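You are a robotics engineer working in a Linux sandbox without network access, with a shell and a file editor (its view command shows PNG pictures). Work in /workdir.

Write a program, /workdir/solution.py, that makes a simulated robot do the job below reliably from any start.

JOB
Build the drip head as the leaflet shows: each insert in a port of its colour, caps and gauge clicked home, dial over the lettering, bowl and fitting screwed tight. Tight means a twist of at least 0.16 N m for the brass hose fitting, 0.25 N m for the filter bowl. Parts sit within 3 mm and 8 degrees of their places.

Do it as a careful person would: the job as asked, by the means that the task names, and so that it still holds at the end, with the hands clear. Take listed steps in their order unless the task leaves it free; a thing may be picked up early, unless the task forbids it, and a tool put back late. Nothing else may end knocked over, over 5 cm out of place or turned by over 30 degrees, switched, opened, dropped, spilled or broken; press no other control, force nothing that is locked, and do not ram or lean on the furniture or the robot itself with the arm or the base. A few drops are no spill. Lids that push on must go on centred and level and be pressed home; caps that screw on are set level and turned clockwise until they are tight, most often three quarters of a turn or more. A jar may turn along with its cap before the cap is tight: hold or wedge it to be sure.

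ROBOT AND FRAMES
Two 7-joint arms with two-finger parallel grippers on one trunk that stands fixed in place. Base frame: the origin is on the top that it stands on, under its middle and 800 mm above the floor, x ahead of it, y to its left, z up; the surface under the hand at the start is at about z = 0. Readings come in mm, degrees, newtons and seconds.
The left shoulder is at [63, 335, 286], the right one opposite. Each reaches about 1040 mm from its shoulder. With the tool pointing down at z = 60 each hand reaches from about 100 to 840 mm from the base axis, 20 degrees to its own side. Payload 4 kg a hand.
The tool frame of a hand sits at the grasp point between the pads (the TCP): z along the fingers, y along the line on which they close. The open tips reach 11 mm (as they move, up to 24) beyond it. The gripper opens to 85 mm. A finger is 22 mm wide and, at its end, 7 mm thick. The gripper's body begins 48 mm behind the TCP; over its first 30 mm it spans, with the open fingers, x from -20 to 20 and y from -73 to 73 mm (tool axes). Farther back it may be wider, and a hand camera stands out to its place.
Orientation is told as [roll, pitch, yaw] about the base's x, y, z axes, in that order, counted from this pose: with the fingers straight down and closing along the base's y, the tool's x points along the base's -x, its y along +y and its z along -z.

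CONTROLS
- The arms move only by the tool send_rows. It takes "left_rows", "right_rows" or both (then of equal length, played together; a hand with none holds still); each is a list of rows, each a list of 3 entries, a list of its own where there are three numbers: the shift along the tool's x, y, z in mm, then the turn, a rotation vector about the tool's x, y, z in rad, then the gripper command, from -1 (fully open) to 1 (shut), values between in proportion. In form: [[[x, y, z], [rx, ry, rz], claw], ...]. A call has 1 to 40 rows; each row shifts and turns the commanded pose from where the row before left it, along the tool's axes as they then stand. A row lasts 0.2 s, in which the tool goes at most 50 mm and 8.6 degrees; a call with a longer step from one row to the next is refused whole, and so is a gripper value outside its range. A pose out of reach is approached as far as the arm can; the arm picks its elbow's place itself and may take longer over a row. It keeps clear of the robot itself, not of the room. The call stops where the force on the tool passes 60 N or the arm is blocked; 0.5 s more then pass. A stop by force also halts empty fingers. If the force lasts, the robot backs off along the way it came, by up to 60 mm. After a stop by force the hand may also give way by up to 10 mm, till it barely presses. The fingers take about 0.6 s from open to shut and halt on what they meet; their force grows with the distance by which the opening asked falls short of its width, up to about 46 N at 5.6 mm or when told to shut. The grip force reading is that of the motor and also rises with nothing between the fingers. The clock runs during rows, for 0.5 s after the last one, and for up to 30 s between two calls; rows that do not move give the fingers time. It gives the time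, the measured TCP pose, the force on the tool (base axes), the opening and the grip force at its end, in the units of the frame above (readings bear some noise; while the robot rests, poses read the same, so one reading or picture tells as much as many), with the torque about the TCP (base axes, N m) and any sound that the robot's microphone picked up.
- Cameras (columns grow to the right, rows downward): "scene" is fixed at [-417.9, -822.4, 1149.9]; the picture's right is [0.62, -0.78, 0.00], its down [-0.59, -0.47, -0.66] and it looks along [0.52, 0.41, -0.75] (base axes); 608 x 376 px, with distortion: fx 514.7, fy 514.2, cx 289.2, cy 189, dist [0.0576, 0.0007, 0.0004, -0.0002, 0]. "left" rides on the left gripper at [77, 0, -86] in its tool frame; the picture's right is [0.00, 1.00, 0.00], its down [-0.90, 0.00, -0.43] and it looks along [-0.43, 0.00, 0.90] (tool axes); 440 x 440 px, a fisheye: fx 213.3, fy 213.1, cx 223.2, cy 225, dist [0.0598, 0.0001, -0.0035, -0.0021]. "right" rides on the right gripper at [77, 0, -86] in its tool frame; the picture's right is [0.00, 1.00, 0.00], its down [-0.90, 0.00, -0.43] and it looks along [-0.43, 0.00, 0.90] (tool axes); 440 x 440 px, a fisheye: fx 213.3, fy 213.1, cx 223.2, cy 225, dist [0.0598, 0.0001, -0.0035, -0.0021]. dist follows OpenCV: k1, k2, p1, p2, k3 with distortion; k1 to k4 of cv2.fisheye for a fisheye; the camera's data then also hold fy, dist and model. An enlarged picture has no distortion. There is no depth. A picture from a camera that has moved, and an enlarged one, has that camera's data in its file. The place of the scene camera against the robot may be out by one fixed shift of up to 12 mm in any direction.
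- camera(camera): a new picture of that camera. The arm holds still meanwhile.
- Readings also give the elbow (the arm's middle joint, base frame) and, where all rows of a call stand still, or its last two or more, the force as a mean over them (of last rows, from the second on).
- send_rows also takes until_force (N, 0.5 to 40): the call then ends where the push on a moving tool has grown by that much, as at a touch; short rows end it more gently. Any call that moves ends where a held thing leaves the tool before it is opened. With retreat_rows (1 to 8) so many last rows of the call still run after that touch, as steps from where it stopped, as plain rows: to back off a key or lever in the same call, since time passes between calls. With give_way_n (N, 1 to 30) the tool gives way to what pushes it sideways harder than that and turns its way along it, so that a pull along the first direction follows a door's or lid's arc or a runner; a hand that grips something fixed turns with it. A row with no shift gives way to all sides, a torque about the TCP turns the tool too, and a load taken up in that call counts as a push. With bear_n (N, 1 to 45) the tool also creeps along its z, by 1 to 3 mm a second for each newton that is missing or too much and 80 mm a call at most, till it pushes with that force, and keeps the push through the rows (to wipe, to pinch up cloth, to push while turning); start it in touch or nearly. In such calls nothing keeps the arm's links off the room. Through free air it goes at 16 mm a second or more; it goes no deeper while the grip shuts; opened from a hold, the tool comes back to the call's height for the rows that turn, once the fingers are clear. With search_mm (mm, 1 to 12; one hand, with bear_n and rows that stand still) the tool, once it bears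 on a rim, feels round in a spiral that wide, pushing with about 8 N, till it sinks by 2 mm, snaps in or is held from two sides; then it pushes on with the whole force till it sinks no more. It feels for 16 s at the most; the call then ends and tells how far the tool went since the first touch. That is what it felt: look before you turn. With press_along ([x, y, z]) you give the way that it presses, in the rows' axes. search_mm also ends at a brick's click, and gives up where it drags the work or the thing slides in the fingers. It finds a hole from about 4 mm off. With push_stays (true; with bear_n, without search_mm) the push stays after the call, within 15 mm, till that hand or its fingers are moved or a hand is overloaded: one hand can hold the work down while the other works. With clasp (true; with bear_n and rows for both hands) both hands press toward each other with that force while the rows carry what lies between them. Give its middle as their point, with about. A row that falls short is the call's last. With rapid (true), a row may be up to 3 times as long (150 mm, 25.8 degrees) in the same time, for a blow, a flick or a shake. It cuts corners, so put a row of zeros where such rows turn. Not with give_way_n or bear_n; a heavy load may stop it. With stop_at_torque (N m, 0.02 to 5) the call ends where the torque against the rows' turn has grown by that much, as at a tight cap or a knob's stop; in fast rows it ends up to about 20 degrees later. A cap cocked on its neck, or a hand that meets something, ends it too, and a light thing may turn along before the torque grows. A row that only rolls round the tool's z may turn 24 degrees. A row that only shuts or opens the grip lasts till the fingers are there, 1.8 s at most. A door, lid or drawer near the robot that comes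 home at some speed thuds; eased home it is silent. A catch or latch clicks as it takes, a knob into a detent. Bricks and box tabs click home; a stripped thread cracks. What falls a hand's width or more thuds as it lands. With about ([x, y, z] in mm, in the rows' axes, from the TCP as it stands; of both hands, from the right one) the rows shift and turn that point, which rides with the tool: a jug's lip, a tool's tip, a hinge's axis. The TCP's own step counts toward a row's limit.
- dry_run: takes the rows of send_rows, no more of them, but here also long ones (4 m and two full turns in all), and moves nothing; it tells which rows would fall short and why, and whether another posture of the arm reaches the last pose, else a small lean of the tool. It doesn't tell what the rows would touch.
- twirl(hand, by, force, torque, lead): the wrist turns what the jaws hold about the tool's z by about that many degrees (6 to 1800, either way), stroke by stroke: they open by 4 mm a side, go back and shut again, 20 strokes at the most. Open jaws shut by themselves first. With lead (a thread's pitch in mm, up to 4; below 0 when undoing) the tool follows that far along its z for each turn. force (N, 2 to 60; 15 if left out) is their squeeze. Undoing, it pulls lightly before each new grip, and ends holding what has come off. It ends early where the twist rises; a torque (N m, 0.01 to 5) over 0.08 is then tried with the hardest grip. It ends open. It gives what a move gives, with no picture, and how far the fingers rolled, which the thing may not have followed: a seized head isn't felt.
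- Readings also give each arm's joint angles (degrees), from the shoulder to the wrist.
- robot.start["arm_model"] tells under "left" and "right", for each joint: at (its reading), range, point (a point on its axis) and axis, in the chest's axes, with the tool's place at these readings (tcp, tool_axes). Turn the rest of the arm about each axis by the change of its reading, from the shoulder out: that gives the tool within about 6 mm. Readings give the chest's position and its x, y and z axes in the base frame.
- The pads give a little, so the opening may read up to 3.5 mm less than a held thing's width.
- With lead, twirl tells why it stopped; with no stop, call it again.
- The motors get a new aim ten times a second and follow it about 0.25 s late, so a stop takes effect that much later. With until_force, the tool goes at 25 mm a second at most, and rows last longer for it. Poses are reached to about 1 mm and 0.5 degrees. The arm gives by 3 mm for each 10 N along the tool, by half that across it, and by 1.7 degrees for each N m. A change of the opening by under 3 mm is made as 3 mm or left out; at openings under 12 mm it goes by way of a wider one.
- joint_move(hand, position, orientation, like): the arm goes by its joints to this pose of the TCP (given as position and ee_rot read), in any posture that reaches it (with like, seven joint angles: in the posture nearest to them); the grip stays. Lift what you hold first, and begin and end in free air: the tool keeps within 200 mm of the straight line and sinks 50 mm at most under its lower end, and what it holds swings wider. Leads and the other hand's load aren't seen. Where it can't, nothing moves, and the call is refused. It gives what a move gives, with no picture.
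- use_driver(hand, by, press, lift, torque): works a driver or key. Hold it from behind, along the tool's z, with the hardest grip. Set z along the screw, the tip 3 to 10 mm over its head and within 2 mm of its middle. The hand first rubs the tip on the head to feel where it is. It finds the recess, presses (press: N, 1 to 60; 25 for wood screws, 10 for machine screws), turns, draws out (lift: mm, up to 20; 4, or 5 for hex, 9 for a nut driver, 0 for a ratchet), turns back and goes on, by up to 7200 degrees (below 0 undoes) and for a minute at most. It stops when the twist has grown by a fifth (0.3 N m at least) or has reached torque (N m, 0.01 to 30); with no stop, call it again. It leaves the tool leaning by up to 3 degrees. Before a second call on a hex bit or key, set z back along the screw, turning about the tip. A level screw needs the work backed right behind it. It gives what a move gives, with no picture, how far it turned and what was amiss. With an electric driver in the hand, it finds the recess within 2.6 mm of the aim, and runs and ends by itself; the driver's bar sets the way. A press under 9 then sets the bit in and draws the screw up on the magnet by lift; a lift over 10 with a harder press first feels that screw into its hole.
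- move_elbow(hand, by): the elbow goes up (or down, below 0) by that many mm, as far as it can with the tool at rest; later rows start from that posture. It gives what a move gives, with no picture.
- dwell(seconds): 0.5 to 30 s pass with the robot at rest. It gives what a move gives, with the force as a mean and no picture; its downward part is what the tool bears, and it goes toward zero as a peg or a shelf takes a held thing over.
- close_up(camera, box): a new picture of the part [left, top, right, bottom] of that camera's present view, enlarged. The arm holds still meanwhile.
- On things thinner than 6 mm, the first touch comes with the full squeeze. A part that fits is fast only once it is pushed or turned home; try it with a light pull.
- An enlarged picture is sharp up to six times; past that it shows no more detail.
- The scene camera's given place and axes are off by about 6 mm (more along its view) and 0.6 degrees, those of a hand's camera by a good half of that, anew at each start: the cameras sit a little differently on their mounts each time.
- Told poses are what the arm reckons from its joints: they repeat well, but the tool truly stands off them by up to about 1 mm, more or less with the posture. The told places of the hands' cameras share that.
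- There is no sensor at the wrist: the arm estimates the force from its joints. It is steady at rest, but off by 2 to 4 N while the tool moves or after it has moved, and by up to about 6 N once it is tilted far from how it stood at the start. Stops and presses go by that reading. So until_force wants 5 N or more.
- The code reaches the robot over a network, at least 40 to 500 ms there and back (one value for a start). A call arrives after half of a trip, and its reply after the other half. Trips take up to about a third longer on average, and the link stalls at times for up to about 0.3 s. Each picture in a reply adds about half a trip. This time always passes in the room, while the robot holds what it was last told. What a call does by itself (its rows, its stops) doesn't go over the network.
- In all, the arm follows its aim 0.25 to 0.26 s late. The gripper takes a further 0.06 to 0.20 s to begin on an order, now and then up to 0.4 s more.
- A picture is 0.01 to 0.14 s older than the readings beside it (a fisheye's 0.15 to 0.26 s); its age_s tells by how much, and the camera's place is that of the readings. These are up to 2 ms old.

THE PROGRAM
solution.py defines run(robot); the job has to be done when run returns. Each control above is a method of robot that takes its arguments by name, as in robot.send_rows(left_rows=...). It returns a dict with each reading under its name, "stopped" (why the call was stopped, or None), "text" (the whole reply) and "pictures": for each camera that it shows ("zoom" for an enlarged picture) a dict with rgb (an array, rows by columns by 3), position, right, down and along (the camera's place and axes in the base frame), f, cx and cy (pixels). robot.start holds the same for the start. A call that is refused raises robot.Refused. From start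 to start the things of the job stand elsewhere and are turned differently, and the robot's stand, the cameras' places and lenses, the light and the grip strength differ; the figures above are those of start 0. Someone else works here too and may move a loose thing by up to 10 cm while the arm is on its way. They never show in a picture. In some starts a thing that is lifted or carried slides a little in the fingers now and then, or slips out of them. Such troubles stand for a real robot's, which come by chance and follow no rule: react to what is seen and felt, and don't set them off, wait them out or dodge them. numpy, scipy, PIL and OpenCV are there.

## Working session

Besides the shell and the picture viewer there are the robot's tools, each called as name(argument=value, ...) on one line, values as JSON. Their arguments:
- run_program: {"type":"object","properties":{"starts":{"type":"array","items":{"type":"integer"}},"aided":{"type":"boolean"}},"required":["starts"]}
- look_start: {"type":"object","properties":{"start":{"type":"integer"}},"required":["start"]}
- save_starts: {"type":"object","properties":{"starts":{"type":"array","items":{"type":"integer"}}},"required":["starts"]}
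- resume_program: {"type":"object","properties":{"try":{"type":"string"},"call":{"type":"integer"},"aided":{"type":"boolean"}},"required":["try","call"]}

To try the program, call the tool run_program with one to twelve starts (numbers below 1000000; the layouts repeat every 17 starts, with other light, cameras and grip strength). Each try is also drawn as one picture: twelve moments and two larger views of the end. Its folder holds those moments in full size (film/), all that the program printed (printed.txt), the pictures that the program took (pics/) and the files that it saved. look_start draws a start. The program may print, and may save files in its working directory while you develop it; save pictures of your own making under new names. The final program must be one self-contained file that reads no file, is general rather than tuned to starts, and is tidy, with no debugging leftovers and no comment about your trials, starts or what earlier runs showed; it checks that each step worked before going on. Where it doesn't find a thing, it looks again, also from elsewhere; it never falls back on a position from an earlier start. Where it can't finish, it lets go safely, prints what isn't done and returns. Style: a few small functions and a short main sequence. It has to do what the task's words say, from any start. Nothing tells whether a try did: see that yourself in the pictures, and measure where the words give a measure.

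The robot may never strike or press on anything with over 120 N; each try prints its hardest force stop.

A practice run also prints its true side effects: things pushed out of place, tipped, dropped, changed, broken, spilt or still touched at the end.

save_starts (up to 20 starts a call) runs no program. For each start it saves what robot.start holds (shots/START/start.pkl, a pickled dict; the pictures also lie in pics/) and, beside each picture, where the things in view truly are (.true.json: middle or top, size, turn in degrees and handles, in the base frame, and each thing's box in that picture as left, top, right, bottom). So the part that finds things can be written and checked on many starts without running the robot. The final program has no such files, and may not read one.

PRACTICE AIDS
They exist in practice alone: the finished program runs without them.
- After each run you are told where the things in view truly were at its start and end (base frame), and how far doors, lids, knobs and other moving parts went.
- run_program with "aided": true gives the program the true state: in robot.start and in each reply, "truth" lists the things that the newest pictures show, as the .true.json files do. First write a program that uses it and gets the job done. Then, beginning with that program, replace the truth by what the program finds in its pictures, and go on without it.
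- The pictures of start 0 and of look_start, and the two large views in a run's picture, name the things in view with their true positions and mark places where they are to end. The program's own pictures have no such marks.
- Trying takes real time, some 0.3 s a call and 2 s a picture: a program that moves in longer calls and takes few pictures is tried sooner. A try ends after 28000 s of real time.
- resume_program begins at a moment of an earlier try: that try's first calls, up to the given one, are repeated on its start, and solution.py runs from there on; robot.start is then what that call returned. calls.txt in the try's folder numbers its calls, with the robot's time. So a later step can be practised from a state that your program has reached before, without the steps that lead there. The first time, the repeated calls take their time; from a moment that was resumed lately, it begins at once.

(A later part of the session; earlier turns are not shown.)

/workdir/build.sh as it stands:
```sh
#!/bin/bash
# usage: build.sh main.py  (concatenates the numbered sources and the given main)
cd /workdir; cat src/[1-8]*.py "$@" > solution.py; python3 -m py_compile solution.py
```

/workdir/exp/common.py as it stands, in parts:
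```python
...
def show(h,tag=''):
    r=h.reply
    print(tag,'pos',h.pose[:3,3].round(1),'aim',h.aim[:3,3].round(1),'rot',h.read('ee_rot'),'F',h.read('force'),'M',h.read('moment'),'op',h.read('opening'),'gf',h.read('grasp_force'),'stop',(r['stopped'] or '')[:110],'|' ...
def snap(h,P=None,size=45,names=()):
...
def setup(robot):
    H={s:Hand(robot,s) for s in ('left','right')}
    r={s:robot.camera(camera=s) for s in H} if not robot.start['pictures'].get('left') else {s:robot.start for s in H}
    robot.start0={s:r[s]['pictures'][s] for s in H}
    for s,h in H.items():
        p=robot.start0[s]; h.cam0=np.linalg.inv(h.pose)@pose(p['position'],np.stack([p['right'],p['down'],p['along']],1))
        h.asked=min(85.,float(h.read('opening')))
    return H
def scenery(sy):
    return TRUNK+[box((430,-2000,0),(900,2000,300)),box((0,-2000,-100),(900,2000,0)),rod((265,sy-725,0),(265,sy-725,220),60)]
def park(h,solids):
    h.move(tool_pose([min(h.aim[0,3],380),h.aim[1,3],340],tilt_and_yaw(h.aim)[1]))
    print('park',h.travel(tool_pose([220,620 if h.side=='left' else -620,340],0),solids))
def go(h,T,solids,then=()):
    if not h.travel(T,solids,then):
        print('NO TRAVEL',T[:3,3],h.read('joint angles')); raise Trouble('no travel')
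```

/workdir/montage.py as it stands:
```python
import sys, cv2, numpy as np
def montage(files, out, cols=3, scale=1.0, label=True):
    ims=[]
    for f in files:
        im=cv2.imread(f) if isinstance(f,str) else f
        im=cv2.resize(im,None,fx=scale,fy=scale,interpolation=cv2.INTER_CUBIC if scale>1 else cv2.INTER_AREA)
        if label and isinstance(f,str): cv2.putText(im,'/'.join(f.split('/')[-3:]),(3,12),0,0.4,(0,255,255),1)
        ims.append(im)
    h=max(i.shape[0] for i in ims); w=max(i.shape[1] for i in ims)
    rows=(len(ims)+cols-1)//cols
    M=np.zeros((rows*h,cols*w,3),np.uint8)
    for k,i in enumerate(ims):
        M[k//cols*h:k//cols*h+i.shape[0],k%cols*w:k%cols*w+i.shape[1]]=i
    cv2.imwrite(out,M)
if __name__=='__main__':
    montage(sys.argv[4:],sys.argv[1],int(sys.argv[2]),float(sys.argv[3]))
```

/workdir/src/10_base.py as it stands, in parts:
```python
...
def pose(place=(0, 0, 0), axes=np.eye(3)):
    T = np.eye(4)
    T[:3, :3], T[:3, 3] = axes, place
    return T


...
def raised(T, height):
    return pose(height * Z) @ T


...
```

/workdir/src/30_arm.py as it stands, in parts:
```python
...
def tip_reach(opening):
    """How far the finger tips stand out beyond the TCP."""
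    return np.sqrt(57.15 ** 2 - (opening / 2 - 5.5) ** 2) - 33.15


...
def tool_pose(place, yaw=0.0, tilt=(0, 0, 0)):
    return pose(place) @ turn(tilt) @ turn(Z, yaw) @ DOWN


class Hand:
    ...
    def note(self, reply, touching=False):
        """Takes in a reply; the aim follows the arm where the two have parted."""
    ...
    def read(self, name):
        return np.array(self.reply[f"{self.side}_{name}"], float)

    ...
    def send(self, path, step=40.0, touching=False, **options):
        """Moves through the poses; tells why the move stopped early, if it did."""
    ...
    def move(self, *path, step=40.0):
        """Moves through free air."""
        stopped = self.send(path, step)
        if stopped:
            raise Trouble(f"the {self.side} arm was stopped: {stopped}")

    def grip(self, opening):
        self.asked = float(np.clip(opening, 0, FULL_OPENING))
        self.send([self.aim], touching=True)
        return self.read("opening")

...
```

View /workdir/v/a.png

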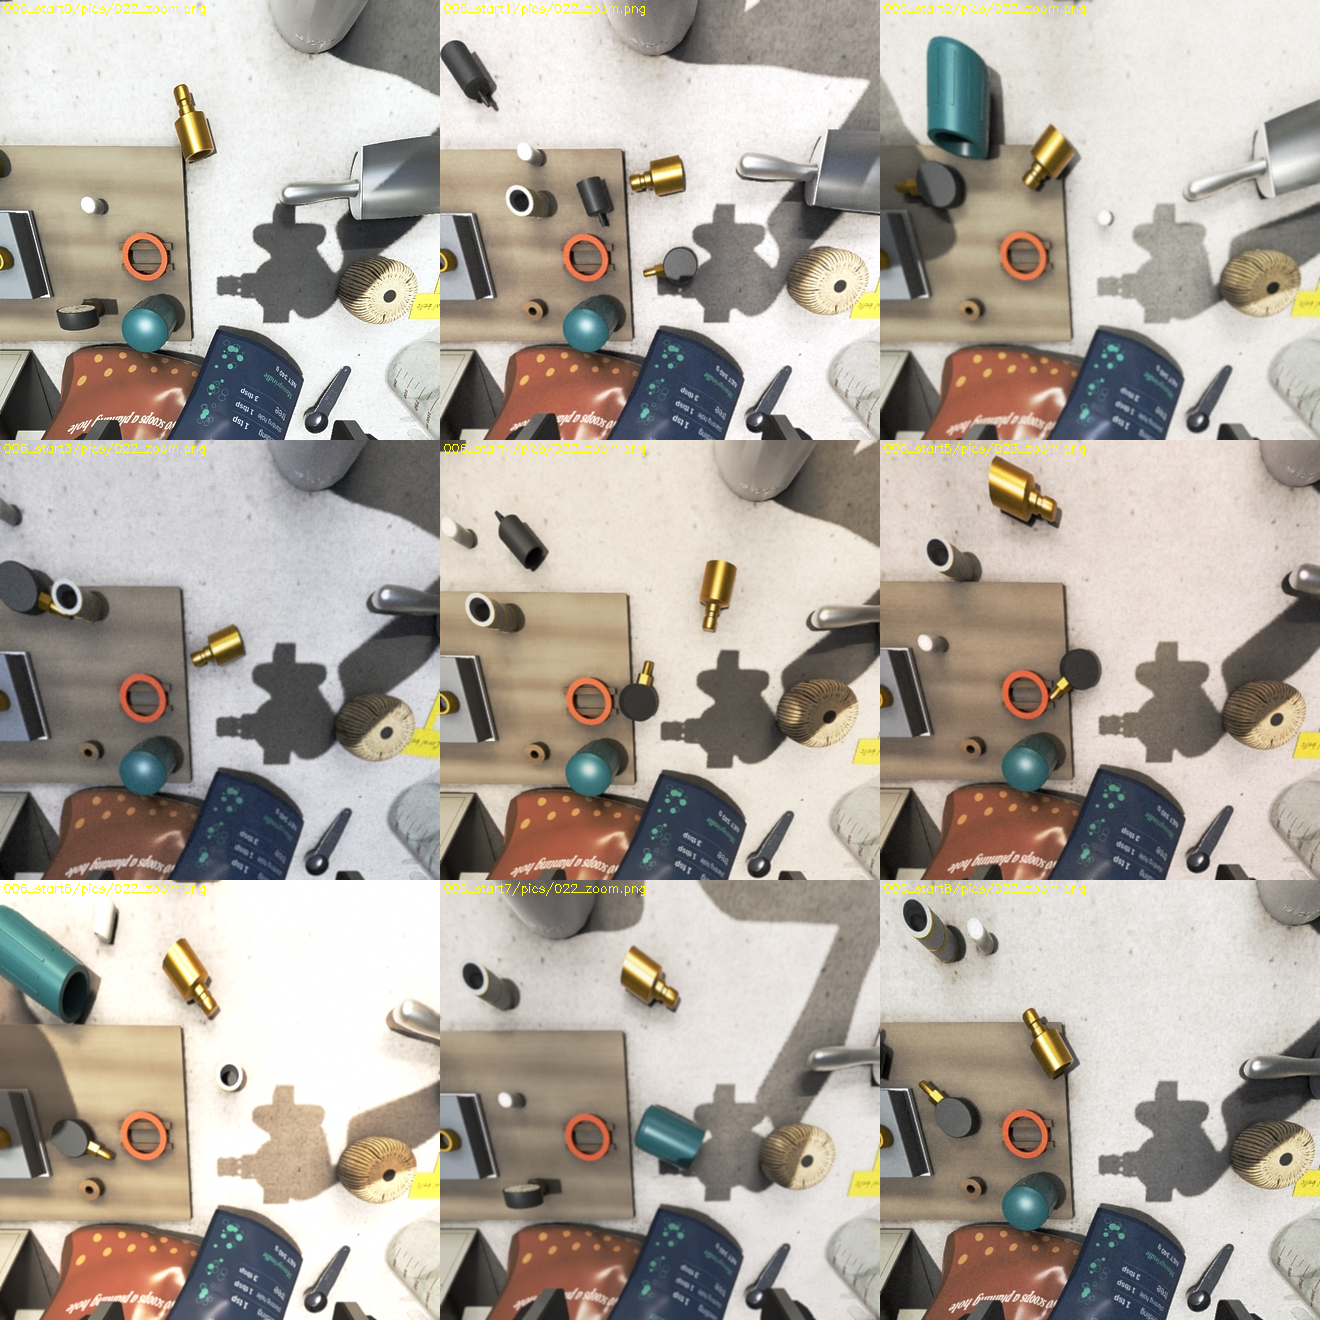

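run_program(starts=[2], aided=true)

```text
start 2: the program ran to its end; ended at 81 s after 66 calls; force stops 0; side effects: none; picture: runs/011_start2/film.png
truly, at the start (base frame, mm): red flow insert middle [356.0, -737.0, 14.0], turned -43.0 degrees; green flow insert middle [271.0, -565.0, 27.0], turned 117.0 degrees; blue flow insert middle [210.0, -674.0, 27.0], turned -128.0 degrees; blue flow insert middle [176.0, -671.0, 14.0], turned -89.0 degrees; red flow insert middle [321.0, -566.0, 27.0], turned -88.0 degrees; green flow insert middle [395.0, -608.0, 27.0], turned 40.0 degrees; inlet strainer middle [257.0, 43.0, 14.0], turned 179.0 degrees; orange seal middle [298.0, -55.0, 24.0], turned -90.0 degrees; filter screen middle [217.0, -237.0, 38.0], turned 4.0 degrees; barbed cap middle [278.0, -634.0, 27.0], turned 32.0 degrees; barbed cap middle [152.0, -708.0, 14.0], turned 12.0 degrees; barbed cap middle [234.0, -576.0, 27.0], turned 29.0 degrees; barbed cap middle [115.0, -660.0, 14.0], turned -84.0 degrees; barbed cap middle [223.0, -331.0, 27.0], turned -9.0 degrees; barbed cap middle [188.0, -755.0, 14.0], turned 107.0 degrees; brass hose fitting middle [205.0, -20.0, 30.0], turned 51.0 degrees
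truly, at the end (base frame, mm): red flow insert middle [356.0, -737.0, 14.0], turned -43.0 degrees; green flow insert middle [271.0, -565.0, 27.0], turned 117.0 degrees; blue flow insert middle [210.0, -674.0, 27.0], turned -128.0 degrees; blue flow insert middle [176.0, -671.0, 14.0], turned -89.0 degrees; red flow insert middle [321.0, -566.0, 27.0], turned -88.0 degrees; green flow insert middle [395.0, -608.0, 27.0], turned 40.0 degrees; inlet strainer middle [257.0, 43.0, 14.0], turned 179.0 degrees; orange seal middle [250.0, -54.0, 16.0], turned -94.0 degrees; filter screen middle [217.0, -237.0, 38.0], turned 4.0 degrees; barbed cap middle [278.0, -634.0, 27.0], turned 32.0 degrees; barbed cap middle [152.0, -708.0, 14.0], turned 12.0 degrees; barbed cap middle [234.0, -576.0, 27.0], turned 29.0 degrees; barbed cap middle [115.0, -660.0, 14.0], turned -84.0 degrees; barbed cap middle [223.0, -331.0, 27.0], turned -9.0 degrees; barbed cap middle [188.0, -755.0, 14.0], turned 107.0 degrees; brass hose fitting middle [200.0, -14.0, 30.0], turned 54.0 degrees
 43.1] rot [0.  0.1 0. ] F [0.4 0.7 0.3] M [-0.2   0.03  0.03] op 47.9 gf 0.7 stop  | 
   truth {'name': 'orange seal', 'centre': [299.0, -54.0, 24.0], 'yaw': -90.0, 'tilt': 0, 'foot_top_z': [21.0, 27.0]}
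up pos [298.2 -54.1  57.9] aim [298.  -55.   58.1] rot [-0.1  0.   0.1] F [-0.1  0.2 -0.5] M [-0.18 -0.08  0.01] op 47.6 gf 0.2 stop  | 
   truth {'name': 'orange seal', 'centre': [299.0, -54.0, 24.0], 'yaw': -90.0, 'tilt': 0, 'foot_top_z': [21.0, 27.0]}
down pos [320.2 -54.7  45. ] aim [320.5 -55.   46. ] rot [ 0.4 -0.2 89.7] F [ 1.1 -0.3 -0.5] M [-0.12 -0.09 -0.23] op 22.1 gf 0.1 stop  | 
   truth {'name': 'orange seal', 'centre': [299.0, -54.0, 24.0], 'yaw': -90.0, 'tilt': 0, 'foot_top_z': [21.0, 27.0]}
wall pos [320.1 -54.5  45.2] aim [320.5 -55.   46. ] rot [ 0.4 -0.1 90.2] F [ 1.  -0.3 -0.7] M [-0.18 -0.02 -0.17] op 8.8 gf 33.2 stop  | 
   truth {'name': 'orange seal', 'centre': [297.0, -55.0, 24.0], 'yaw': -89.0, 'tilt': 0, 'foot_top_z': [21.0, 27.0]}
up pos [320.3 -54.8  60.9] aim [320.5 -55.   61. ] rot [ 0.4 -0.1 90.2] F [-1.1 -1.  -2.5] M [ 0.04 -0.09 -0.16] op 8.8 gf 33.0 stop  | 
   truth {'name': 'orange seal', 'centre': [298.0, -55.0, 40.0], 'yaw': -89.0, 'tilt': 0, 'foot_top_z': [37.0, 43.0]}
   truth {'name': 'orange seal', 'centre': [291.0, -55.0, 85.0], 'yaw': -90.0, 'tilt': 0, 'foot_top_z': [82.0, 88.0]}
up pos [291.3 -54.5 123.9] aim [291.  -55.  124.1] rot [ 0.4 -0.1 90.2] F [ 0.5 -1.6 -0.2] M [ 0.12 -0.06 -0.17] op 47.3 gf 0.1 stop  | 
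   truth {'name': 'orange seal', 'centre': [250.0, -54.0, 16.0], 'yaw': -94.0, 'tilt': 0, 'foot_top_z': [13.0, 19.0]}
over pos [ 297.2 -283.5  110.8] aim [ 298.5 -283.   111.6] rot [ 0.1 -0.1 90.1] F [0.8 0.4 1.5] M [-0.09  0.01 -0.11] op 47.3 gf 0.1 stop  | 
   truth {'name': 'orange seal', 'centre': [250.0, -54.0, 16.0], 'yaw': -94.0, 'tilt': 0, 'foot_top_z': [13.0, 19.0]}
seat pos [ 297.8 -282.8   85.3] aim [ 298.5 -283.    86.6] rot [ 0.1 -0.1 90.1] F [1.3 0.1 0.2] M [-0.11  0.24 -0.01] op 47.3 gf 0.1 stop  | 
   truth {'name': 'orange seal', 'centre': [250.0, -54.0, 16.0], 'yaw': -94.0, 'tilt': 0, 'foot_top_z': [13.0, 19.0]}
open pos [ 297.8 -282.9   85.4] aim [ 298.5 -283.    86.6] rot [ 0.1 -0.1 90.1] F [1.1 0.2 0.1] M [-0.11  0.23  0.  ] op 58.1 gf 0.0 stop  | 
   truth {'name': 'orange seal', 'centre': [250.0, -54.0, 16.0], 'yaw': -94.0, 'tilt': 0, 'foot_top_z': [13.0, 19.0]}
   truth {'name': 'orange seal', 'centre': [250.0, -54.0, 16.0], 'yaw': -94.0, 'tilt': 0, 'foot_top_z': [13.0, 19.0]}
```

```bash
cd /workdir && d=$(ls -d runs/* | tail -1); cut -c1-200 $d/printed.txt | sed -n 3,12p; python3 montage.py v/a.png 5 0.62 $d/pics/*_zoom.png && echo ok
```

```text
down pos [297.6 -54.8  38. ] aim [298.  -55.   38.4] rot [ 0.1 -0.3 89.7] F [-0.1 -2.2 -0.7] M [ 0.33 -0.01 -0.13] op 66.3 gf 0.0 stop  | 
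grip51 pos [297.8 -54.9  38.5] aim [298.  -55.   38.4] rot [ 0.  -0.2 90.2] F [-0.4 -2.   0. ] M [ 0.28 -0.05 -0.1 ] op 51.7 gf 0.0 stop  | 
   truth {'name': 'orange seal', 'centre': [298.0, -55.0, 24.0], 'yaw': -90.0, 'tilt': 0, 'foot_top_z': [21.0, 27.0]}
up pos [298.1 -54.9  53.8] aim [298.  -55.   53.4] rot [ 0.  -0.2 90.2] F [-0.7 -0.2 -3.4] M [ 0.03 -0.27  0.01] op 51.7 gf 0.8 stop  | 
   truth {'name': 'orange seal', 'centre': [298.0, -55.0, 39.0], 'yaw': -90.0, 'tilt': 0, 'foot_top_z': [36.0, 42.0]}
down pos [298.  -55.   38.8] aim [298.  -55.   38.9] rot [ 0.1 -0.3 90.2] F [-0.7 -0.3  0.2] M [ 0.07 -0.04  0.02] op 66.3 gf 0.2 stop  | 
grip48 pos [298.  -55.1  39.1] aim [298.  -55.   38.9] rot [ 0.1 -0.3 90.2] F [-0.8 -0.3  0.8] M [ 0.06 -0.1   0.08] op 49.0 gf 0.7 stop  | 
   truth {'name': 'orange seal', 'centre': [298.0, -55.0, 24.0], 'yaw': -90.0, 'tilt': 0, 'foot_top_z': [21.0, 27.0]}
up pos [298.6 -55.5  54.9] aim [298.  -55.   53.9] rot [ 0.  -0.2 90.2] F [-0.2 -0.1 -1.4] M [-0.18  0.03 -0.2 ] op 48.3 gf 0.0 stop  | 
   truth {'name': 'orange seal', 'centre': [299.0, -55.0, 24.0], 'yaw': -90.0, 'tilt': 0, 'foot_top_z': [21.0, 27.0]}
ok
```

```bash
cd /workdir && d=runs/011_start2; python3 montage.py v/a.png 5 0.62 $d/pics/*_zoom.png && echo ok; cut -c1-190 $d/printed.txt | sed -n 11,20p
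```

```text
ok
up pos [298.6 -55.5  54.9] aim [298.  -55.   53.9] rot [ 0.  -0.2 90.2] F [-0.2 -0.1 -1.4] M [-0.18  0.03 -0.2 ] op 48.3 gf 0.0 stop  | 
   truth {'name': 'orange seal', 'centre': [299.0, -55.0, 24.0], 'yaw': -90.0, 'tilt': 0, 'foot_top_z': [21.0, 27.0]}
down pos [298.3 -54.8  42.3] aim [298.  -55.   43.1] rot [0.  0.1 0.1] F [ 0.6  0.  -0.2] M [-0.11  0.08  0.01] op 66.3 gf 0.0 stop  | 
grip47 pos [298.2 -54.6  42.2] aim [298.  -55.   43.1] rot [0.  0.1 0. ] F [0.4 0.7 0.3] M [-0.2   0.03  0.03] op 47.9 gf 0.7 stop  | 
   truth {'name': 'orange seal', 'centre': [299.0, -54.0, 24.0], 'yaw': -90.0, 'tilt': 0, 'foot_top_z': [21.0, 27.0]}
up pos [298.2 -54.1  57.9] aim [298.  -55.   58.1] rot [-0.1  0.   0.1] F [-0.1  0.2 -0.5] M [-0.18 -0.08  0.01] op 47.6 gf 0.2 stop  | 
   truth {'name': 'orange seal', 'centre': [299.0, -54.0, 24.0], 'yaw': -90.0, 'tilt': 0, 'foot_top_z': [21.0, 27.0]}
down pos [320.2 -54.7  45. ] aim [320.5 -55.   46. ] rot [ 0.4 -0.2 89.7] F [ 1.1 -0.3 -0.5] M [-0.12 -0.09 -0.23] op 22.1 gf 0.1 stop  | 
   truth {'name': 'orange seal', 'centre': [299.0, -54.0, 24.0], 'yaw': -90.0, 'tilt': 0, 'foot_top_z': [21.0, 27.0]}
wall pos [320.1 -54.5  45.2] aim [320.5 -55.   46. ] rot [ 0.4 -0.1 90.2] F [ 1.  -0.3 -0.7] M [-0.18 -0.02 -0.17] op 8.8 gf 33.2 stop  | 
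```

View /workdir/v/a.png

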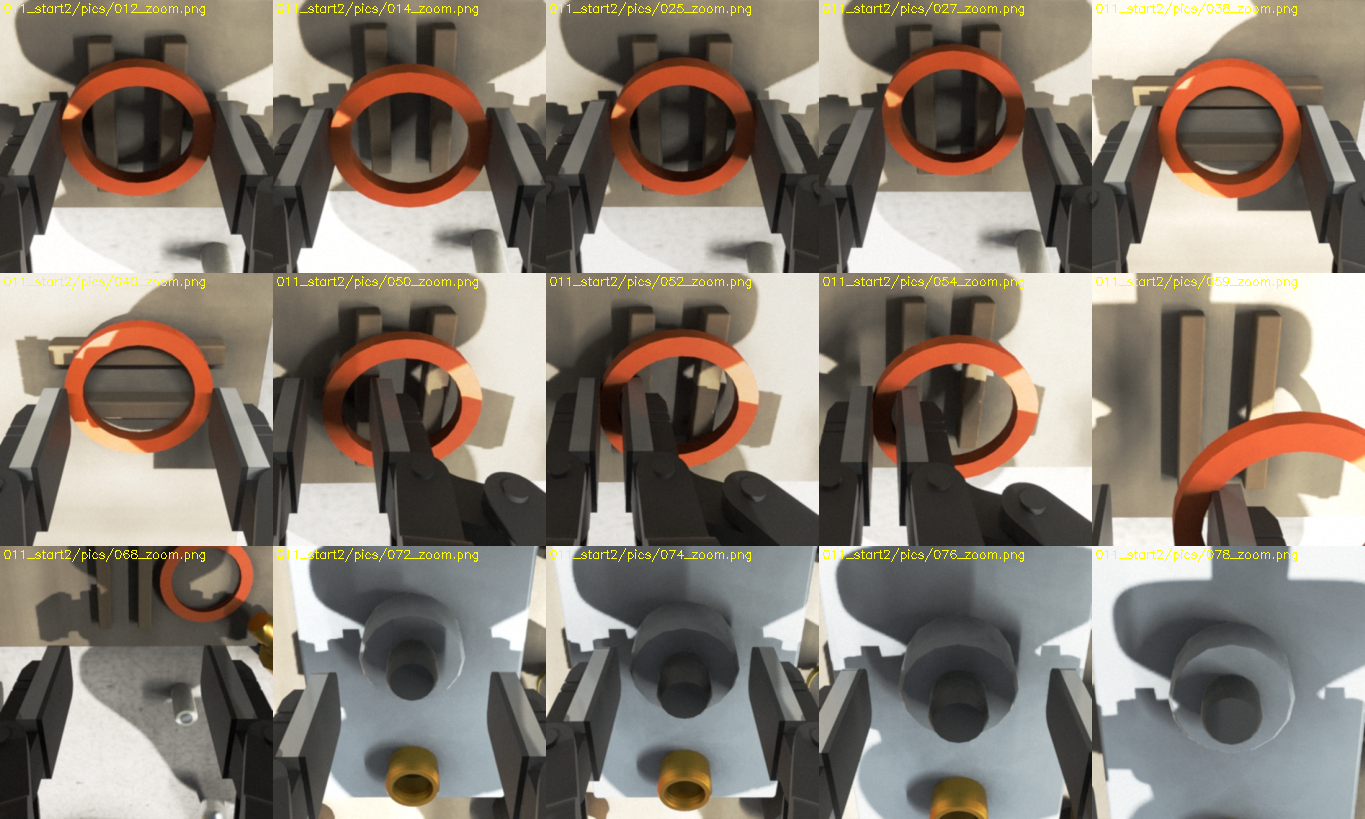

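```bash
cd /workdir
cat > exp/m3.py <<'EOF'
def tr(h,name):
    return [(t['centre'],t['tilt']) for t in h.reply['truth'] if name in t['name']]
def run(robot):
    H=setup(robot); L,R=H['left'],H['right']
    T={t['name']:t['centre'] for t in robot.start['truth']}
    sy=T['orange seal'][1]; S=scenery(sy)
    park(R,S)
    L.move(tool_pose([380,L.aim[1,3],340]))
    c=np.array([298,sy,24.])
    go(L,tool_pose([298,sy,100],90),S); snap(L,c,names=['seal'])
    for yaw,tipz,o in [(90,17,x) for x in (53,52,51,50,49,48,46,44,41,37,52,50,48)]+[(0,22.5,x) for x in (52,51,50,48,44)]:
        G=tool_pose([c[0],c[1],tipz+tip_reach(o)],yaw)
        L.grip(64)
        L.move(raised(G,25),G,step=15)
        L.grip(o); a=(L.read('opening'),L.read('grasp_force'))
        st=L.send([raised(G,15)],step=5); b=(L.read('opening'),L.read('grasp_force'),tr(L,'seal'))
        robot.dwell(seconds=3); L.send([pose([20,20,0])@raised(G,15),raised(G,15)],step=40); d=tr(L,'seal')
        print(yaw,o,*a,'|',*b,d,st)
        L.move(raised(G,0.5),step=5); L.grip(64)
        L.move(raised(G,25)); c=np.array(tr(L,'seal')[0][0],float)
        if abs(c[2]-24)>1: print('off'); break
EOF
./build.sh exp/common.py exp/m3.py
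```

```text
(no output)
```

run_program(starts=[6], aided=true)

```text
start 6: the program ran to its end; ended at 237 s after 169 calls; force stops 0; side effects: none; picture: runs/012_start6/film.png
truly, at the start (base frame, mm): red flow insert middle [113.0, -687.0, 14.0], turned -126.0 degrees; green flow insert middle [292.0, -631.0, 27.0], turned 41.0 degrees; blue flow insert middle [312.0, -559.0, 27.0], turned -171.0 degrees; blue flow insert middle [220.0, -700.0, 27.0], turned -48.0 degrees; red flow insert middle [192.0, -634.0, 27.0], turned 110.0 degrees; green flow insert middle [261.0, -579.0, 27.0], turned 130.0 degrees; inlet strainer middle [101.0, -75.0, 8.0], turned 68.0 degrees; orange seal middle [298.0, -55.0, 24.0], turned -90.0 degrees; filter screen middle [236.0, 48.0, 25.0], turned -160.0 degrees; barbed cap middle [205.0, -385.0, 37.0], turned -90.0 degrees; barbed cap middle [353.0, -724.0, 14.0], turned -75.0 degrees; barbed cap middle [339.0, -637.0, 27.0], turned -2.0 degrees; barbed cap middle [269.0, -693.0, 27.0], turned 28.0 degrees; barbed cap middle [368.0, -759.0, 14.0], turned -164.0 degrees; barbed cap middle [179.0, -753.0, 14.0], turned -148.0 degrees; brass hose fitting middle [152.0, 11.0, 17.0], turned 130.0 degrees
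truly, at the end (base frame, mm): red flow insert middle [113.0, -687.0, 14.0], turned -126.0 degrees; green flow insert middle [292.0, -631.0, 27.0], turned 41.0 degrees; blue flow insert middle [312.0, -559.0, 27.0], turned -171.0 degrees; blue flow insert middle [220.0, -700.0, 27.0], turned -48.0 degrees; red flow insert middle [192.0, -634.0, 27.0], turned 110.0 degrees; green flow insert middle [261.0, -579.0, 27.0], turned 130.0 degrees; inlet strainer middle [101.0, -75.0, 8.0], turned 68.0 degrees; orange seal middle [299.0, -57.0, 24.0], turned -91.0 degrees; filter screen middle [236.0, 48.0, 25.0], turned -160.0 degrees; barbed cap middle [205.0, -385.0, 37.0], turned -90.0 degrees; barbed cap middle [353.0, -724.0, 14.0], turned -75.0 degrees; barbed cap middle [339.0, -637.0, 27.0], turned -2.0 degrees; barbed cap middle [269.0, -693.0, 27.0], turned 28.0 degrees; barbed cap middle [368.0, -759.0, 14.0], turned -164.0 degrees; barbed cap middle [179.0, -753.0, 14.0], turned -148.0 degrees; brass hose fitting middle [152.0, 11.0, 17.0], turned 130.0 degrees
park True
   truth {'name': 'orange seal', 'centre': [298.0, -55.0, 24.0], 'yaw': -90.0, 'tilt': 0, 'foot_top_z': [21.0, 27.0]}
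90 53 53.6 0.4 | 53.6 1.0 [([299.0, -56.0, 40.0], 0)] [([298.0, -55.0, 39.0], 0)] None
90 52 52.8 0.3 | 52.8 0.8 [([298.0, -56.0, 39.0], 0)] [([298.0, -56.0, 38.0], 0)] None
90 51 51.6 1.0 | 51.6 0.0 [([298.0, -56.0, 24.0], 0)] [([298.0, -56.0, 24.0], 0)] None
90 50 49.9 0.5 | 50.8 0.6 [([298.0, -56.0, 32.0], 0)] [([298.0, -56.0, 24.0], 0)] None
90 49 49.3 0.3 | 49.3 0.1 [([298.0, -57.0, 24.0], 0)] [([298.0, -57.0, 24.0], 0)] None
90 48 48.4 0.3 | 48.1 0.0 [([299.0, -57.0, 24.0], 0)] [([299.0, -57.0, 24.0], 0)] None
90 46 46.7 0.9 | 46.4 0.0 [([299.0, -57.0, 24.0], 0)] [([299.0, -57.0, 24.0], 0)] None
90 44 44.7 0.8 | 44.4 0.7 [([299.0, -57.0, 39.0], 0)] [([299.0, -58.0, 39.0], 0)] None
90 41 42.0 1.0 | 42.0 1.2 [([298.0, -58.0, 39.0], 0)] [([298.0, -57.0, 39.0], 0)] None
90 37 37.1 2.1 | 37.1 2.7 [([298.0, -58.0, 40.0], 0)] [([298.0, -57.0, 39.0], 0)] None
90 52 52.5 0.4 | 52.5 0.8 [([297.0, -57.0, 38.0], 0)] [([297.0, -57.0, 24.0], 0)] None
90 50 50.8 0.1 | 49.9 0.2 [([298.0, -57.0, 24.0], 0)] [([298.0, -57.0, 24.0], 0)] None
90 48 48.4 0.4 | 48.4 0.1 [([298.0, -57.0, 24.0], 0)] [([298.0, -57.0, 24.0], 0)] None
0 52 52.8 0.4 | 52.5 0.1 [([298.0, -57.0, 24.0], 0)] [([298.0, -57.0, 24.0], 0)] None
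0 51 51.9 1.0 | 51.6 0.0 [([298.0, -57.0, 24.0], 0)] [([298.0, -57.0, 24.0], 0)] None
0 50 50.8 1.3 | 50.5 0.0 [([298.0, -57.0, 24.0], 0)] [([298.0, -57.0, 24.0], 0)] None
0 48 49.3 1.4 | 48.7 0.1 [([298.0, -56.0, 24.0], 0)] [([298.0, -56.0, 24.0], 0)] None
0 44 44.7 1.5 | 44.4 0.1 [([299.0, -57.0, 24.0], 0)] [([299.0, -57.0, 24.0], 0)] None
```

```bash
cd /workdir && cat > exp/m3.py <<'EOF'
def tr(h,name):
    return [(t['centre'],t['tilt']) for t in h.reply['truth'] if name in t['name']]
def run(robot):
    H=setup(robot); L,R=H['left'],H['right']
    T={t['name']:t['centre'] for t in robot.start['truth']}
    sy=T['orange seal'][1]; S=scenery(sy)
    park(R,S)
    L.move(tool_pose([380,L.aim[1,3],340]))
    c=np.array([298,sy,24.]); boss=np.array([298.3,sy-228,0])
    go(L,tool_pose([298,sy,100],0),S); snap(L,c,names=['seal'])
    for yaw,tipz,o in [(0,21,x) for x in (40,36,33,30,26,20)]+[(45,21,x) for x in (36,33,30)]+[(0,22,33),(0,23,33),(0,20,33),(0,21,33)]:
        G=tool_pose([c[0],c[1],tipz+tip_reach(o)],yaw)
        L.grip(64)
        L.move(raised(G,25),G,step=15)
        L.grip(o); a=(L.read('opening'),L.read('grasp_force'),L.read('force')[2],L.pose[2,3]-G[2,3])
        st=L.send([raised(G,15)],step=5); b=(L.read('opening'),L.read('grasp_force'),tr(L,'seal'))
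        if yaw==0 and tipz==21 and o in (33,26): snap(L,c+15*Z)
        robot.dwell(seconds=3); L.send([pose([20,20,0])@raised(G,15),raised(G,15)],step=40); d=tr(L,'seal')
        print(yaw,tipz,o,np.round(a,1),'|',*b,d,st)
        if (yaw,tipz,o)==(0,21,33) and 'last' in T: break
        if tipz==20: T['last']=1
        L.move(raised(G,0.5),step=5); L.grip(64)
        L.move(raised(G,25)); c=np.array(tr(L,'seal')[0][0],float)
        if abs(c[2]-24)>1: print('off'); return
    L.move(raised(G,85),step=15)
    P=pose(boss+[0,0,68.5-21]-np.array([c[0],c[1],0]))@G
    L.move(raised(P,30),step=25); show(L,'over'); snap(L,boss+80*Z,names=['seal'])
    L.move(P,step=5); show(L,'seat'); snap(L,boss+70*Z,names=['seal'])
    L.grip(60); show(L,'open'); snap(L,boss+60*Z,names=['seal']); L.move(raised(P,60)); snap(L,boss+55*Z,names=['seal'])
EOF
./build.sh exp/common.py exp/m3.py
```

```text
(no output)
```

run_program(starts=[6], aided=true)

```text
start 6: the program crashed; ended at 169 s after 125 calls; force stops 0; side effects: none; picture: runs/013_start6/film.png
truly, at the start (base frame, mm): red flow insert middle [113.0, -687.0, 14.0], turned -126.0 degrees; green flow insert middle [292.0, -631.0, 27.0], turned 41.0 degrees; blue flow insert middle [312.0, -559.0, 27.0], turned -171.0 degrees; blue flow insert middle [220.0, -700.0, 27.0], turned -48.0 degrees; red flow insert middle [192.0, -634.0, 27.0], turned 110.0 degrees; green flow insert middle [261.0, -579.0, 27.0], turned 130.0 degrees; inlet strainer middle [101.0, -75.0, 8.0], turned 68.0 degrees; orange seal middle [298.0, -55.0, 24.0], turned -90.0 degrees; filter screen middle [236.0, 48.0, 25.0], turned -160.0 degrees; barbed cap middle [205.0, -385.0, 37.0], turned -90.0 degrees; barbed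 cap middle [353.0, -724.0, 14.0], turned -75.0 degrees; barbed cap middle [339.0, -637.0, 27.0], turned -2.0 degrees; barbed cap middle [269.0, -693.0, 27.0], turned 28.0 degrees; barbed cap middle [368.0, -759.0, 14.0], turned -164.0 degrees; barbed cap middle [179.0, -753.0, 14.0], turned -148.0 degrees; brass hose fitting middle [152.0, 11.0, 17.0], turned 130.0 degrees
truly, at the end (base frame, mm): red flow insert middle [113.0, -687.0, 14.0], turned -126.0 degrees; green flow insert middle [292.0, -631.0, 27.0], turned 41.0 degrees; blue flow insert middle [312.0, -559.0, 27.0], turned -171.0 degrees; blue flow insert middle [220.0, -700.0, 27.0], turned -48.0 degrees; red flow insert middle [192.0, -634.0, 27.0], turned 110.0 degrees; green flow insert middle [261.0, -579.0, 27.0], turned 130.0 degrees; inlet strainer middle [101.0, -75.0, 8.0], turned 68.0 degrees; orange seal middle [298.0, -59.0, 24.0], turned -90.0 degrees; filter screen middle [236.0, 48.0, 25.0], turned -160.0 degrees; barbed cap middle [205.0, -385.0, 37.0], turned -90.0 degrees; barbed cap middle [353.0, -724.0, 14.0], turned -75.0 degrees; barbed cap middle [339.0, -637.0, 27.0], turned -2.0 degrees; barbed cap middle [269.0, -693.0, 27.0], turned 28.0 degrees; barbed cap middle [368.0, -759.0, 14.0], turned -164.0 degrees; barbed cap middle [179.0, -753.0, 14.0], turned -148.0 degrees; brass hose fitting middle [152.0, 11.0, 17.0], turned 130.0 degrees
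park True
   truth {'name': 'orange seal', 'centre': [298.0, -55.0, 24.0], 'yaw': -90.0, 'tilt': 0, 'foot_top_z': [21.0, 27.0]}
0 21 40 [40.9  2.   2.6  0.6] | 40.9 1.3 [([299.0, -55.0, 35.0], 0)] [([299.0, -55.0, 36.0], 0)] None
0 21 36 [36.5  3.1  2.4  0.6] | 36.5 2.6 [([298.0, -55.0, 39.0], 0)] [([298.0, -54.0, 38.0], 0)] None
0 21 33 [34.5  3.1  2.9  1. ] | 33.9 2.9 [([298.0, -55.0, 39.0], 0)] [([298.0, -55.0, 38.0], 0)] None
0 21 30 [31.6  5.3  1.5  1.5] | 31.3 4.3 [([299.0, -55.0, 39.0], 0)] [([298.0, -55.0, 39.0], 0)] None
0 21 26 [26.4  2.3 11.8  6.1] | 26.1 0.1 [([298.0, -56.0, 24.0], 0)] [([298.0, -56.0, 24.0], 0)] None
0 21 20 [26.1 25.8  3.2  0.4] | 26.1 25.4 [([298.0, -56.0, 38.0], 0)] [([298.0, -56.0, 39.0], 0)] None
45 21 36 [36.8  3.1  1.9  0.5] | 36.0 0.0 [([297.0, -56.0, 24.0], 0)] [([297.0, -56.0, 24.0], 0)] None
45 21 33 [33.6  2.9  1.7  0.7] | 33.6 2.8 [([297.0, -56.0, 38.0], 0)] [([298.0, -56.0, 38.0], 0)] None
45 21 30 [30.7  4.3  1.5  0.4] | 30.7 4.8 [([297.0, -56.0, 39.0], 0)] [([298.0, -56.0, 39.0], 0)] None
0 22 33 [32.8  0.   9.1  5.4] | 32.8 0.0 [([298.0, -57.0, 24.0], 0)] [([298.0, -57.0, 24.0], 0)] None
0 23 33 [32.8  0.4 10.1  4.4] | 32.8 0.0 [([298.0, -57.0, 24.0], 0)] [([298.0, -57.0, 24.0], 0)] None
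0 20 33 [33.6  4.   3.3  1.5] | 33.6 3.6 [([297.0, -57.0, 38.0], 0)] [([298.0, -56.0, 38.0], 0)] None
0 21 33 [32.5  4.4  0.2  1.1] | 32.5 4.1 [([297.0, -57.0, 39.0], 0)] [([298.0, -56.0, 39.0], 0)] None
Traceback (most recent call last):
  File "solution.py", line 377, in run
    L.move(raised(G,85),step=15)
    ~~~~~~^^^^^^^^^^^^^^^^^^^^^^
  File "solution.py", line 258, in move
    raise Trouble(f"the {self.side} arm was stopped: {stopped}")
<run_path>.Trouble: the left arm was stopped: stopped in row 5 (left hand): the held thing left the tool; the commanded pose is now the measured one
```

```bash
cd /workdir && d=$(ls -d runs/* | tail -1); cut -c1-200 $d/printed.txt | head -8; python3 montage.py v/a.png 4 0.7 $d/pics/*_zoom.png && echo ok
```

```text
park True
   truth {'name': 'orange seal', 'centre': [298.0, -55.0, 24.0], 'yaw': -90.0, 'tilt': 0, 'foot_top_z': [21.0, 27.0]}
0 21 40 [40.9  2.   2.6  0.6] | 40.9 1.3 [([299.0, -55.0, 35.0], 0)] [([299.0, -55.0, 36.0], 0)] None
0 21 36 [36.5  3.1  2.4  0.6] | 36.5 2.6 [([298.0, -55.0, 39.0], 0)] [([298.0, -54.0, 38.0], 0)] None
0 21 33 [34.5  3.1  2.9  1. ] | 33.9 2.9 [([298.0, -55.0, 39.0], 0)] [([298.0, -55.0, 38.0], 0)] None
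0 21 30 [31.6  5.3  1.5  1.5] | 31.3 4.3 [([299.0, -55.0, 39.0], 0)] [([298.0, -55.0, 39.0], 0)] None
0 21 26 [26.4  2.3 11.8  6.1] | 26.1 0.1 [([298.0, -56.0, 24.0], 0)] [([298.0, -56.0, 24.0], 0)] None
0 21 20 [26.1 25.8  3.2  0.4] | 26.1 25.4 [([298.0, -56.0, 38.0], 0)] [([298.0, -56.0, 39.0], 0)] None
ok
```

View /workdir/v/a.png

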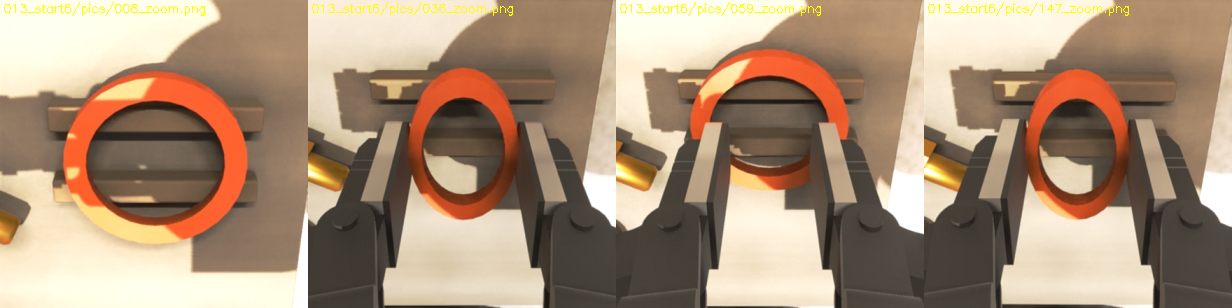

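```bash
cd /workdir
cat >> exp/common.py <<'EOF'
def tr(h,name):
    return [(t['centre'],t['tilt'],t['yaw']) for t in h.reply['truth'] if name in t['name']]
def say(r,tag=''):
    print(tag,' / '.join(l for l in r['text'].split('\n') if not l.startswith(('left_','right_','chest','clock','left joints','right joints')))[:500])
EOF
cat > exp/m4.py <<'EOF'
def run(robot):
    H=setup(robot); L,R=H['left'],H['right']
    T={t['name']:t['centre'] for t in robot.start['truth']}
    sy=T['orange seal'][1]; S=scenery(sy)
    park(R,S)
    L.move(tool_pose([380,L.aim[1,3],340]))
    c=np.array([298,sy,24.]); boss=np.array([298.3,sy-228,0]); sock=np.array([298.3,sy-304.5,0])
    L.grip(64)
    G=tool_pose([c[0],c[1],21+tip_reach(46)],0)
    go(L,raised(G,70),S); snap(L,c); L.move(G,step=15); L.grip(20); show(L,'seal')
    L.move(raised(G,85),step=15); print(tr(L,'seal'),L.pose[:3,3])
    P=tool_pose(boss+(68.5+23.5)*Z)
    L.move(raised(P,30),step=25); show(L,'over'); snap(L,boss+80*Z,names=['seal'])
    L.send([P],step=5,until_force=6); show(L,'seat'); snap(L,boss+70*Z,names=['seal'])
    L.grip(60); show(L,'open'); print(tr(L,'seal')); L.move(raised(P,60)); snap(L,boss+55*Z,names=['seal'])
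    # screen
    p=np.array(T['filter screen'],float)
    G=tool_pose([p[0],p[1],p[2]+25+tip_reach(27)-25],0)
    L.grip(45); go(L,raised(G,90),S,[G]); L.move(G,step=15); L.grip(23)
    L.move(raised(G,90),step=15)
    P=pose(boss+(84.4+25)*Z-p)@G
    go(L,raised(P,6),S,[P])
    L.send([raised(P,-20)],step=3,until_force=6); show(L,'seat'); L.grip(45); L.move(raised(P,70))
    # bowl
    p=np.array([373,sy+5,13.])
    G=tool_pose(p+(76-35+tip_reach(52))*Z,0)
    L.grip(70); go(L,raised(G,80),S,[G]); snap(L,p+50*Z,60,['bowl']); L.send([G],step=8,until_force=8); show(L,'bowl down'); L.grip(46); show(L,'bowl'); snap(L,p+50*Z,60,['bowl'])
    L.move(raised(G,120),step=15)
    P=pose(boss+67.6*Z-p)@G
    go(L,raised(P,62),S,[P]); snap(L,boss+120*Z,60,['bowl','screen'])
    L.move(raised(P,6),step=10); snap(L,boss+70*Z,50,['bowl'])
    L.send([raised(P,-20)],step=3,until_force=8); show(L,'bowl seat'); snap(L,boss+70*Z,50,['bowl'])
    for k in range(3):
        r=L.note(robot.twirl(hand='left',by=720,force=30,torque=0.4,lead=3)); show(L,'twirl'); print(tr(L,'bowl'),tr(L,'seal'))
        L.asked=min(85.,float(L.read('opening')))
        snap(L,boss+70*Z,50)
        if 'twist' in r['text'] or 'torque' in r['text']: break
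    L.grip(70); L.move(raised(L.aim,90)); snap(L,boss+70*Z,80,['bowl','manif','head'])
    print([t['name'] for t in L.reply['truth']])
EOF
./build.sh exp/common.py exp/m4.py
```

```text
(no output)
```

run_program(starts=[0], aided=true)

```text
start 0: the program ran to its end; ended at 247 s after 53 calls; force stops 0; side effects: none; picture: runs/014_start0/film.png
truly, at the start (base frame, mm): red flow insert middle [249.0, -427.0, 27.0], turned -33.0 degrees; green flow insert middle [190.0, -524.0, 14.0], turned -43.0 degrees; blue flow insert middle [400.0, -368.0, 27.0], turned 155.0 degrees; blue flow insert middle [288.0, -469.0, 27.0], turned -151.0 degrees; red flow insert middle [213.0, -480.0, 27.0], turned 80.0 degrees; green flow insert middle [379.0, -540.0, 7.0], turned -179.0 degrees; inlet strainer middle [244.0, 93.0, 27.0], turned -161.0 degrees; orange seal middle [298.0, 145.0, 24.0], turned -90.0 degrees; filter screen middle [203.0, -18.0, 38.0], turned -13.0 degrees; barbed cap middle [108.0, -423.0, 14.0], turned 23.0 degrees; barbed cap middle [205.0, -243.0, 37.0], turned -90.0 degrees; barbed cap middle [256.0, -386.0, 27.0], turned -13.0 degrees; barbed cap middle [181.0, -563.0, 14.0], turned 58.0 degrees; barbed cap middle [165.0, -466.0, 15.0], turned -102.0 degrees; barbed cap middle [141.0, -515.0, 14.0], turned 8.0 degrees; brass hose fitting middle [167.0, 206.0, 17.0], turned -72.0 degrees
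truly, at the end (base frame, mm): red flow insert middle [249.0, -427.0, 27.0], turned -33.0 degrees; green flow insert middle [190.0, -524.0, 14.0], turned -43.0 degrees; blue flow insert middle [400.0, -368.0, 27.0], turned 155.0 degrees; blue flow insert middle [288.0, -469.0, 27.0], turned -151.0 degrees; red flow insert middle [213.0, -480.0, 27.0], turned 80.0 degrees; green flow insert middle [379.0, -540.0, 7.0], turned -179.0 degrees; inlet strainer middle [244.0, 93.0, 27.0], turned -161.0 degrees; orange seal middle [298.0, -83.0, 61.0], turned -80.0 degrees; filter screen middle [298.0, -83.0, 92.0], turned -75.0 degrees; barbed cap middle [108.0, -423.0, 14.0], turned 23.0 degrees; barbed cap middle [205.0, -243.0, 37.0], turned -90.0 degrees; barbed cap middle [256.0, -386.0, 27.0], turned -13.0 degrees; barbed cap middle [181.0, -563.0, 14.0], turned 58.0 degrees; barbed cap middle [165.0, -468.0, 15.0], turned -99.0 degrees; barbed cap middle [141.0, -515.0, 14.0], turned 8.0 degrees; brass hose fitting middle [167.0, 206.0, 17.0], turned -72.0 degrees
.0, 101.0], 'yaw': -90.0, 'tilt': 0, 'foot_top_z': [98.0, 104.0]}
seat pos [298.7 -83.   97. ] aim [298.7 -83.   97. ] rot [0.1 0.  0. ] F [ 1.5 -1.1  2.1] M [0.1  0.35 0.16] op 20.8 gf 0.2 stop stopped in row 7 (left hand): the held thing left the tool; the commanded pose is now the measured one | 
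   truth {'name': 'orange seal', 'centre': [304.0, -86.0, 70.0], 'yaw': -73.0, 'tilt': 0, 'foot_top_z': [67.0, 73.0]}
open pos [298.7 -82.9  96.9] aim [298.7 -83.   97. ] rot [ 0.1 -0.1  0. ] F [ 1.4 -1.2  0.9] M [0.11 0.33 0.17] op 60.0 gf 0.0 stop  | 
[([301.0, -84.0, 63.0], 25, -75.0)]
   truth {'name': 'orange seal', 'centre': [301.0, -84.0, 63.0], 'yaw': -75.0, 'tilt': 25, 'foot_top_z': [45.0, 82.0]}
seat pos [298.2 -83.1 114.8] aim [298.2 -83.1 114.8] rot [-0.1 -0.2  0. ] F [-0.2 -1.1  2.5] M [ 0.11 -0.05  0.22] op 26.0 gf 17.4 stop stopped in row 9 (left hand): the force on the tool changed by as much as was asked; the commanded pose now li | 
bowl down pos [372.8 150.   73.8] aim [373.  150.   74.2] rot [0. 0. 0.] F [ 1.8 -0.8  1.5] M [0.2  0.31 0.31] op 70.4 gf 0.0 stop  | 
bowl pos [372.8 150.1  73.8] aim [373.  150.   74.2] rot [0. 0. 0.] F [ 1.7 -1.   1.5] M [0.22 0.31 0.29] op 54.0 gf 45.2 stop  | 
   truth {'name': 'filter screen', 'centre': [298.0, -83.0, 92.0], 'yaw': -14.0, 'tilt': 0, 'foot_top_z': [67.0, 117.0]}
bowl seat pos [297.9 -82.3 134.4] aim [297.9 -82.3 134.4] rot [0.  0.1 0. ] F [-0.6 -1.3  0.5] M [ 0.17 -0.13  0.15] op 54.0 gf 45.0 stop stopped in row 3 (left hand): the force on the tool changed by as much as was asked; the commanded pose now li | 
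twirl pos [294.2 -79.6 137.8] aim [294.2 -79.6 137.8] rot [0.3 0.5 0. ] F [ 1.  -2.2  1. ] M [0.39 0.18 0.11] op 67.6 gf 0.3 stop  | fingers rolled: 720.0 / strokes: 6
[] [([298.0, -83.0, 63.0], 5, -80.0)]
twirl pos [297.6 -80.  140.2] aim [297.6 -80.  140.2] rot [0.3 0.4 0.1] F [ 0.9 -1.2  0.1] M [0.16 0.22 0.17] op 66.8 gf 0.0 stop  | fingers rolled: 720.0 / strokes: 6
[] [([298.0, -83.0, 62.0], 2, -80.0)]
twirl pos [297.9 -81.8 141.6] aim [297.9 -81.8 141.6] rot [ 0.7  0.3 -0.2] F [-0.8 -0.8 -0.8] M [ 0.14 -0.1   0.1 ] op 66.8 gf 0.0 stop  | fingers rolled: 720.0 / strokes: 6
[] [([298.0, -83.0, 61.0], 1, -80.0)]
['red flow insert', 'green flow insert', 'blue flow insert', 'blue flow insert', 'red flow insert', 'green flow insert', 'inlet strainer', 'orange seal', 'filter screen', 'barbed cap', 'barbed cap', 'barbed cap', 'barbed cap', 'barbed cap', 'barbed cap', 'brass hose fitting']
```

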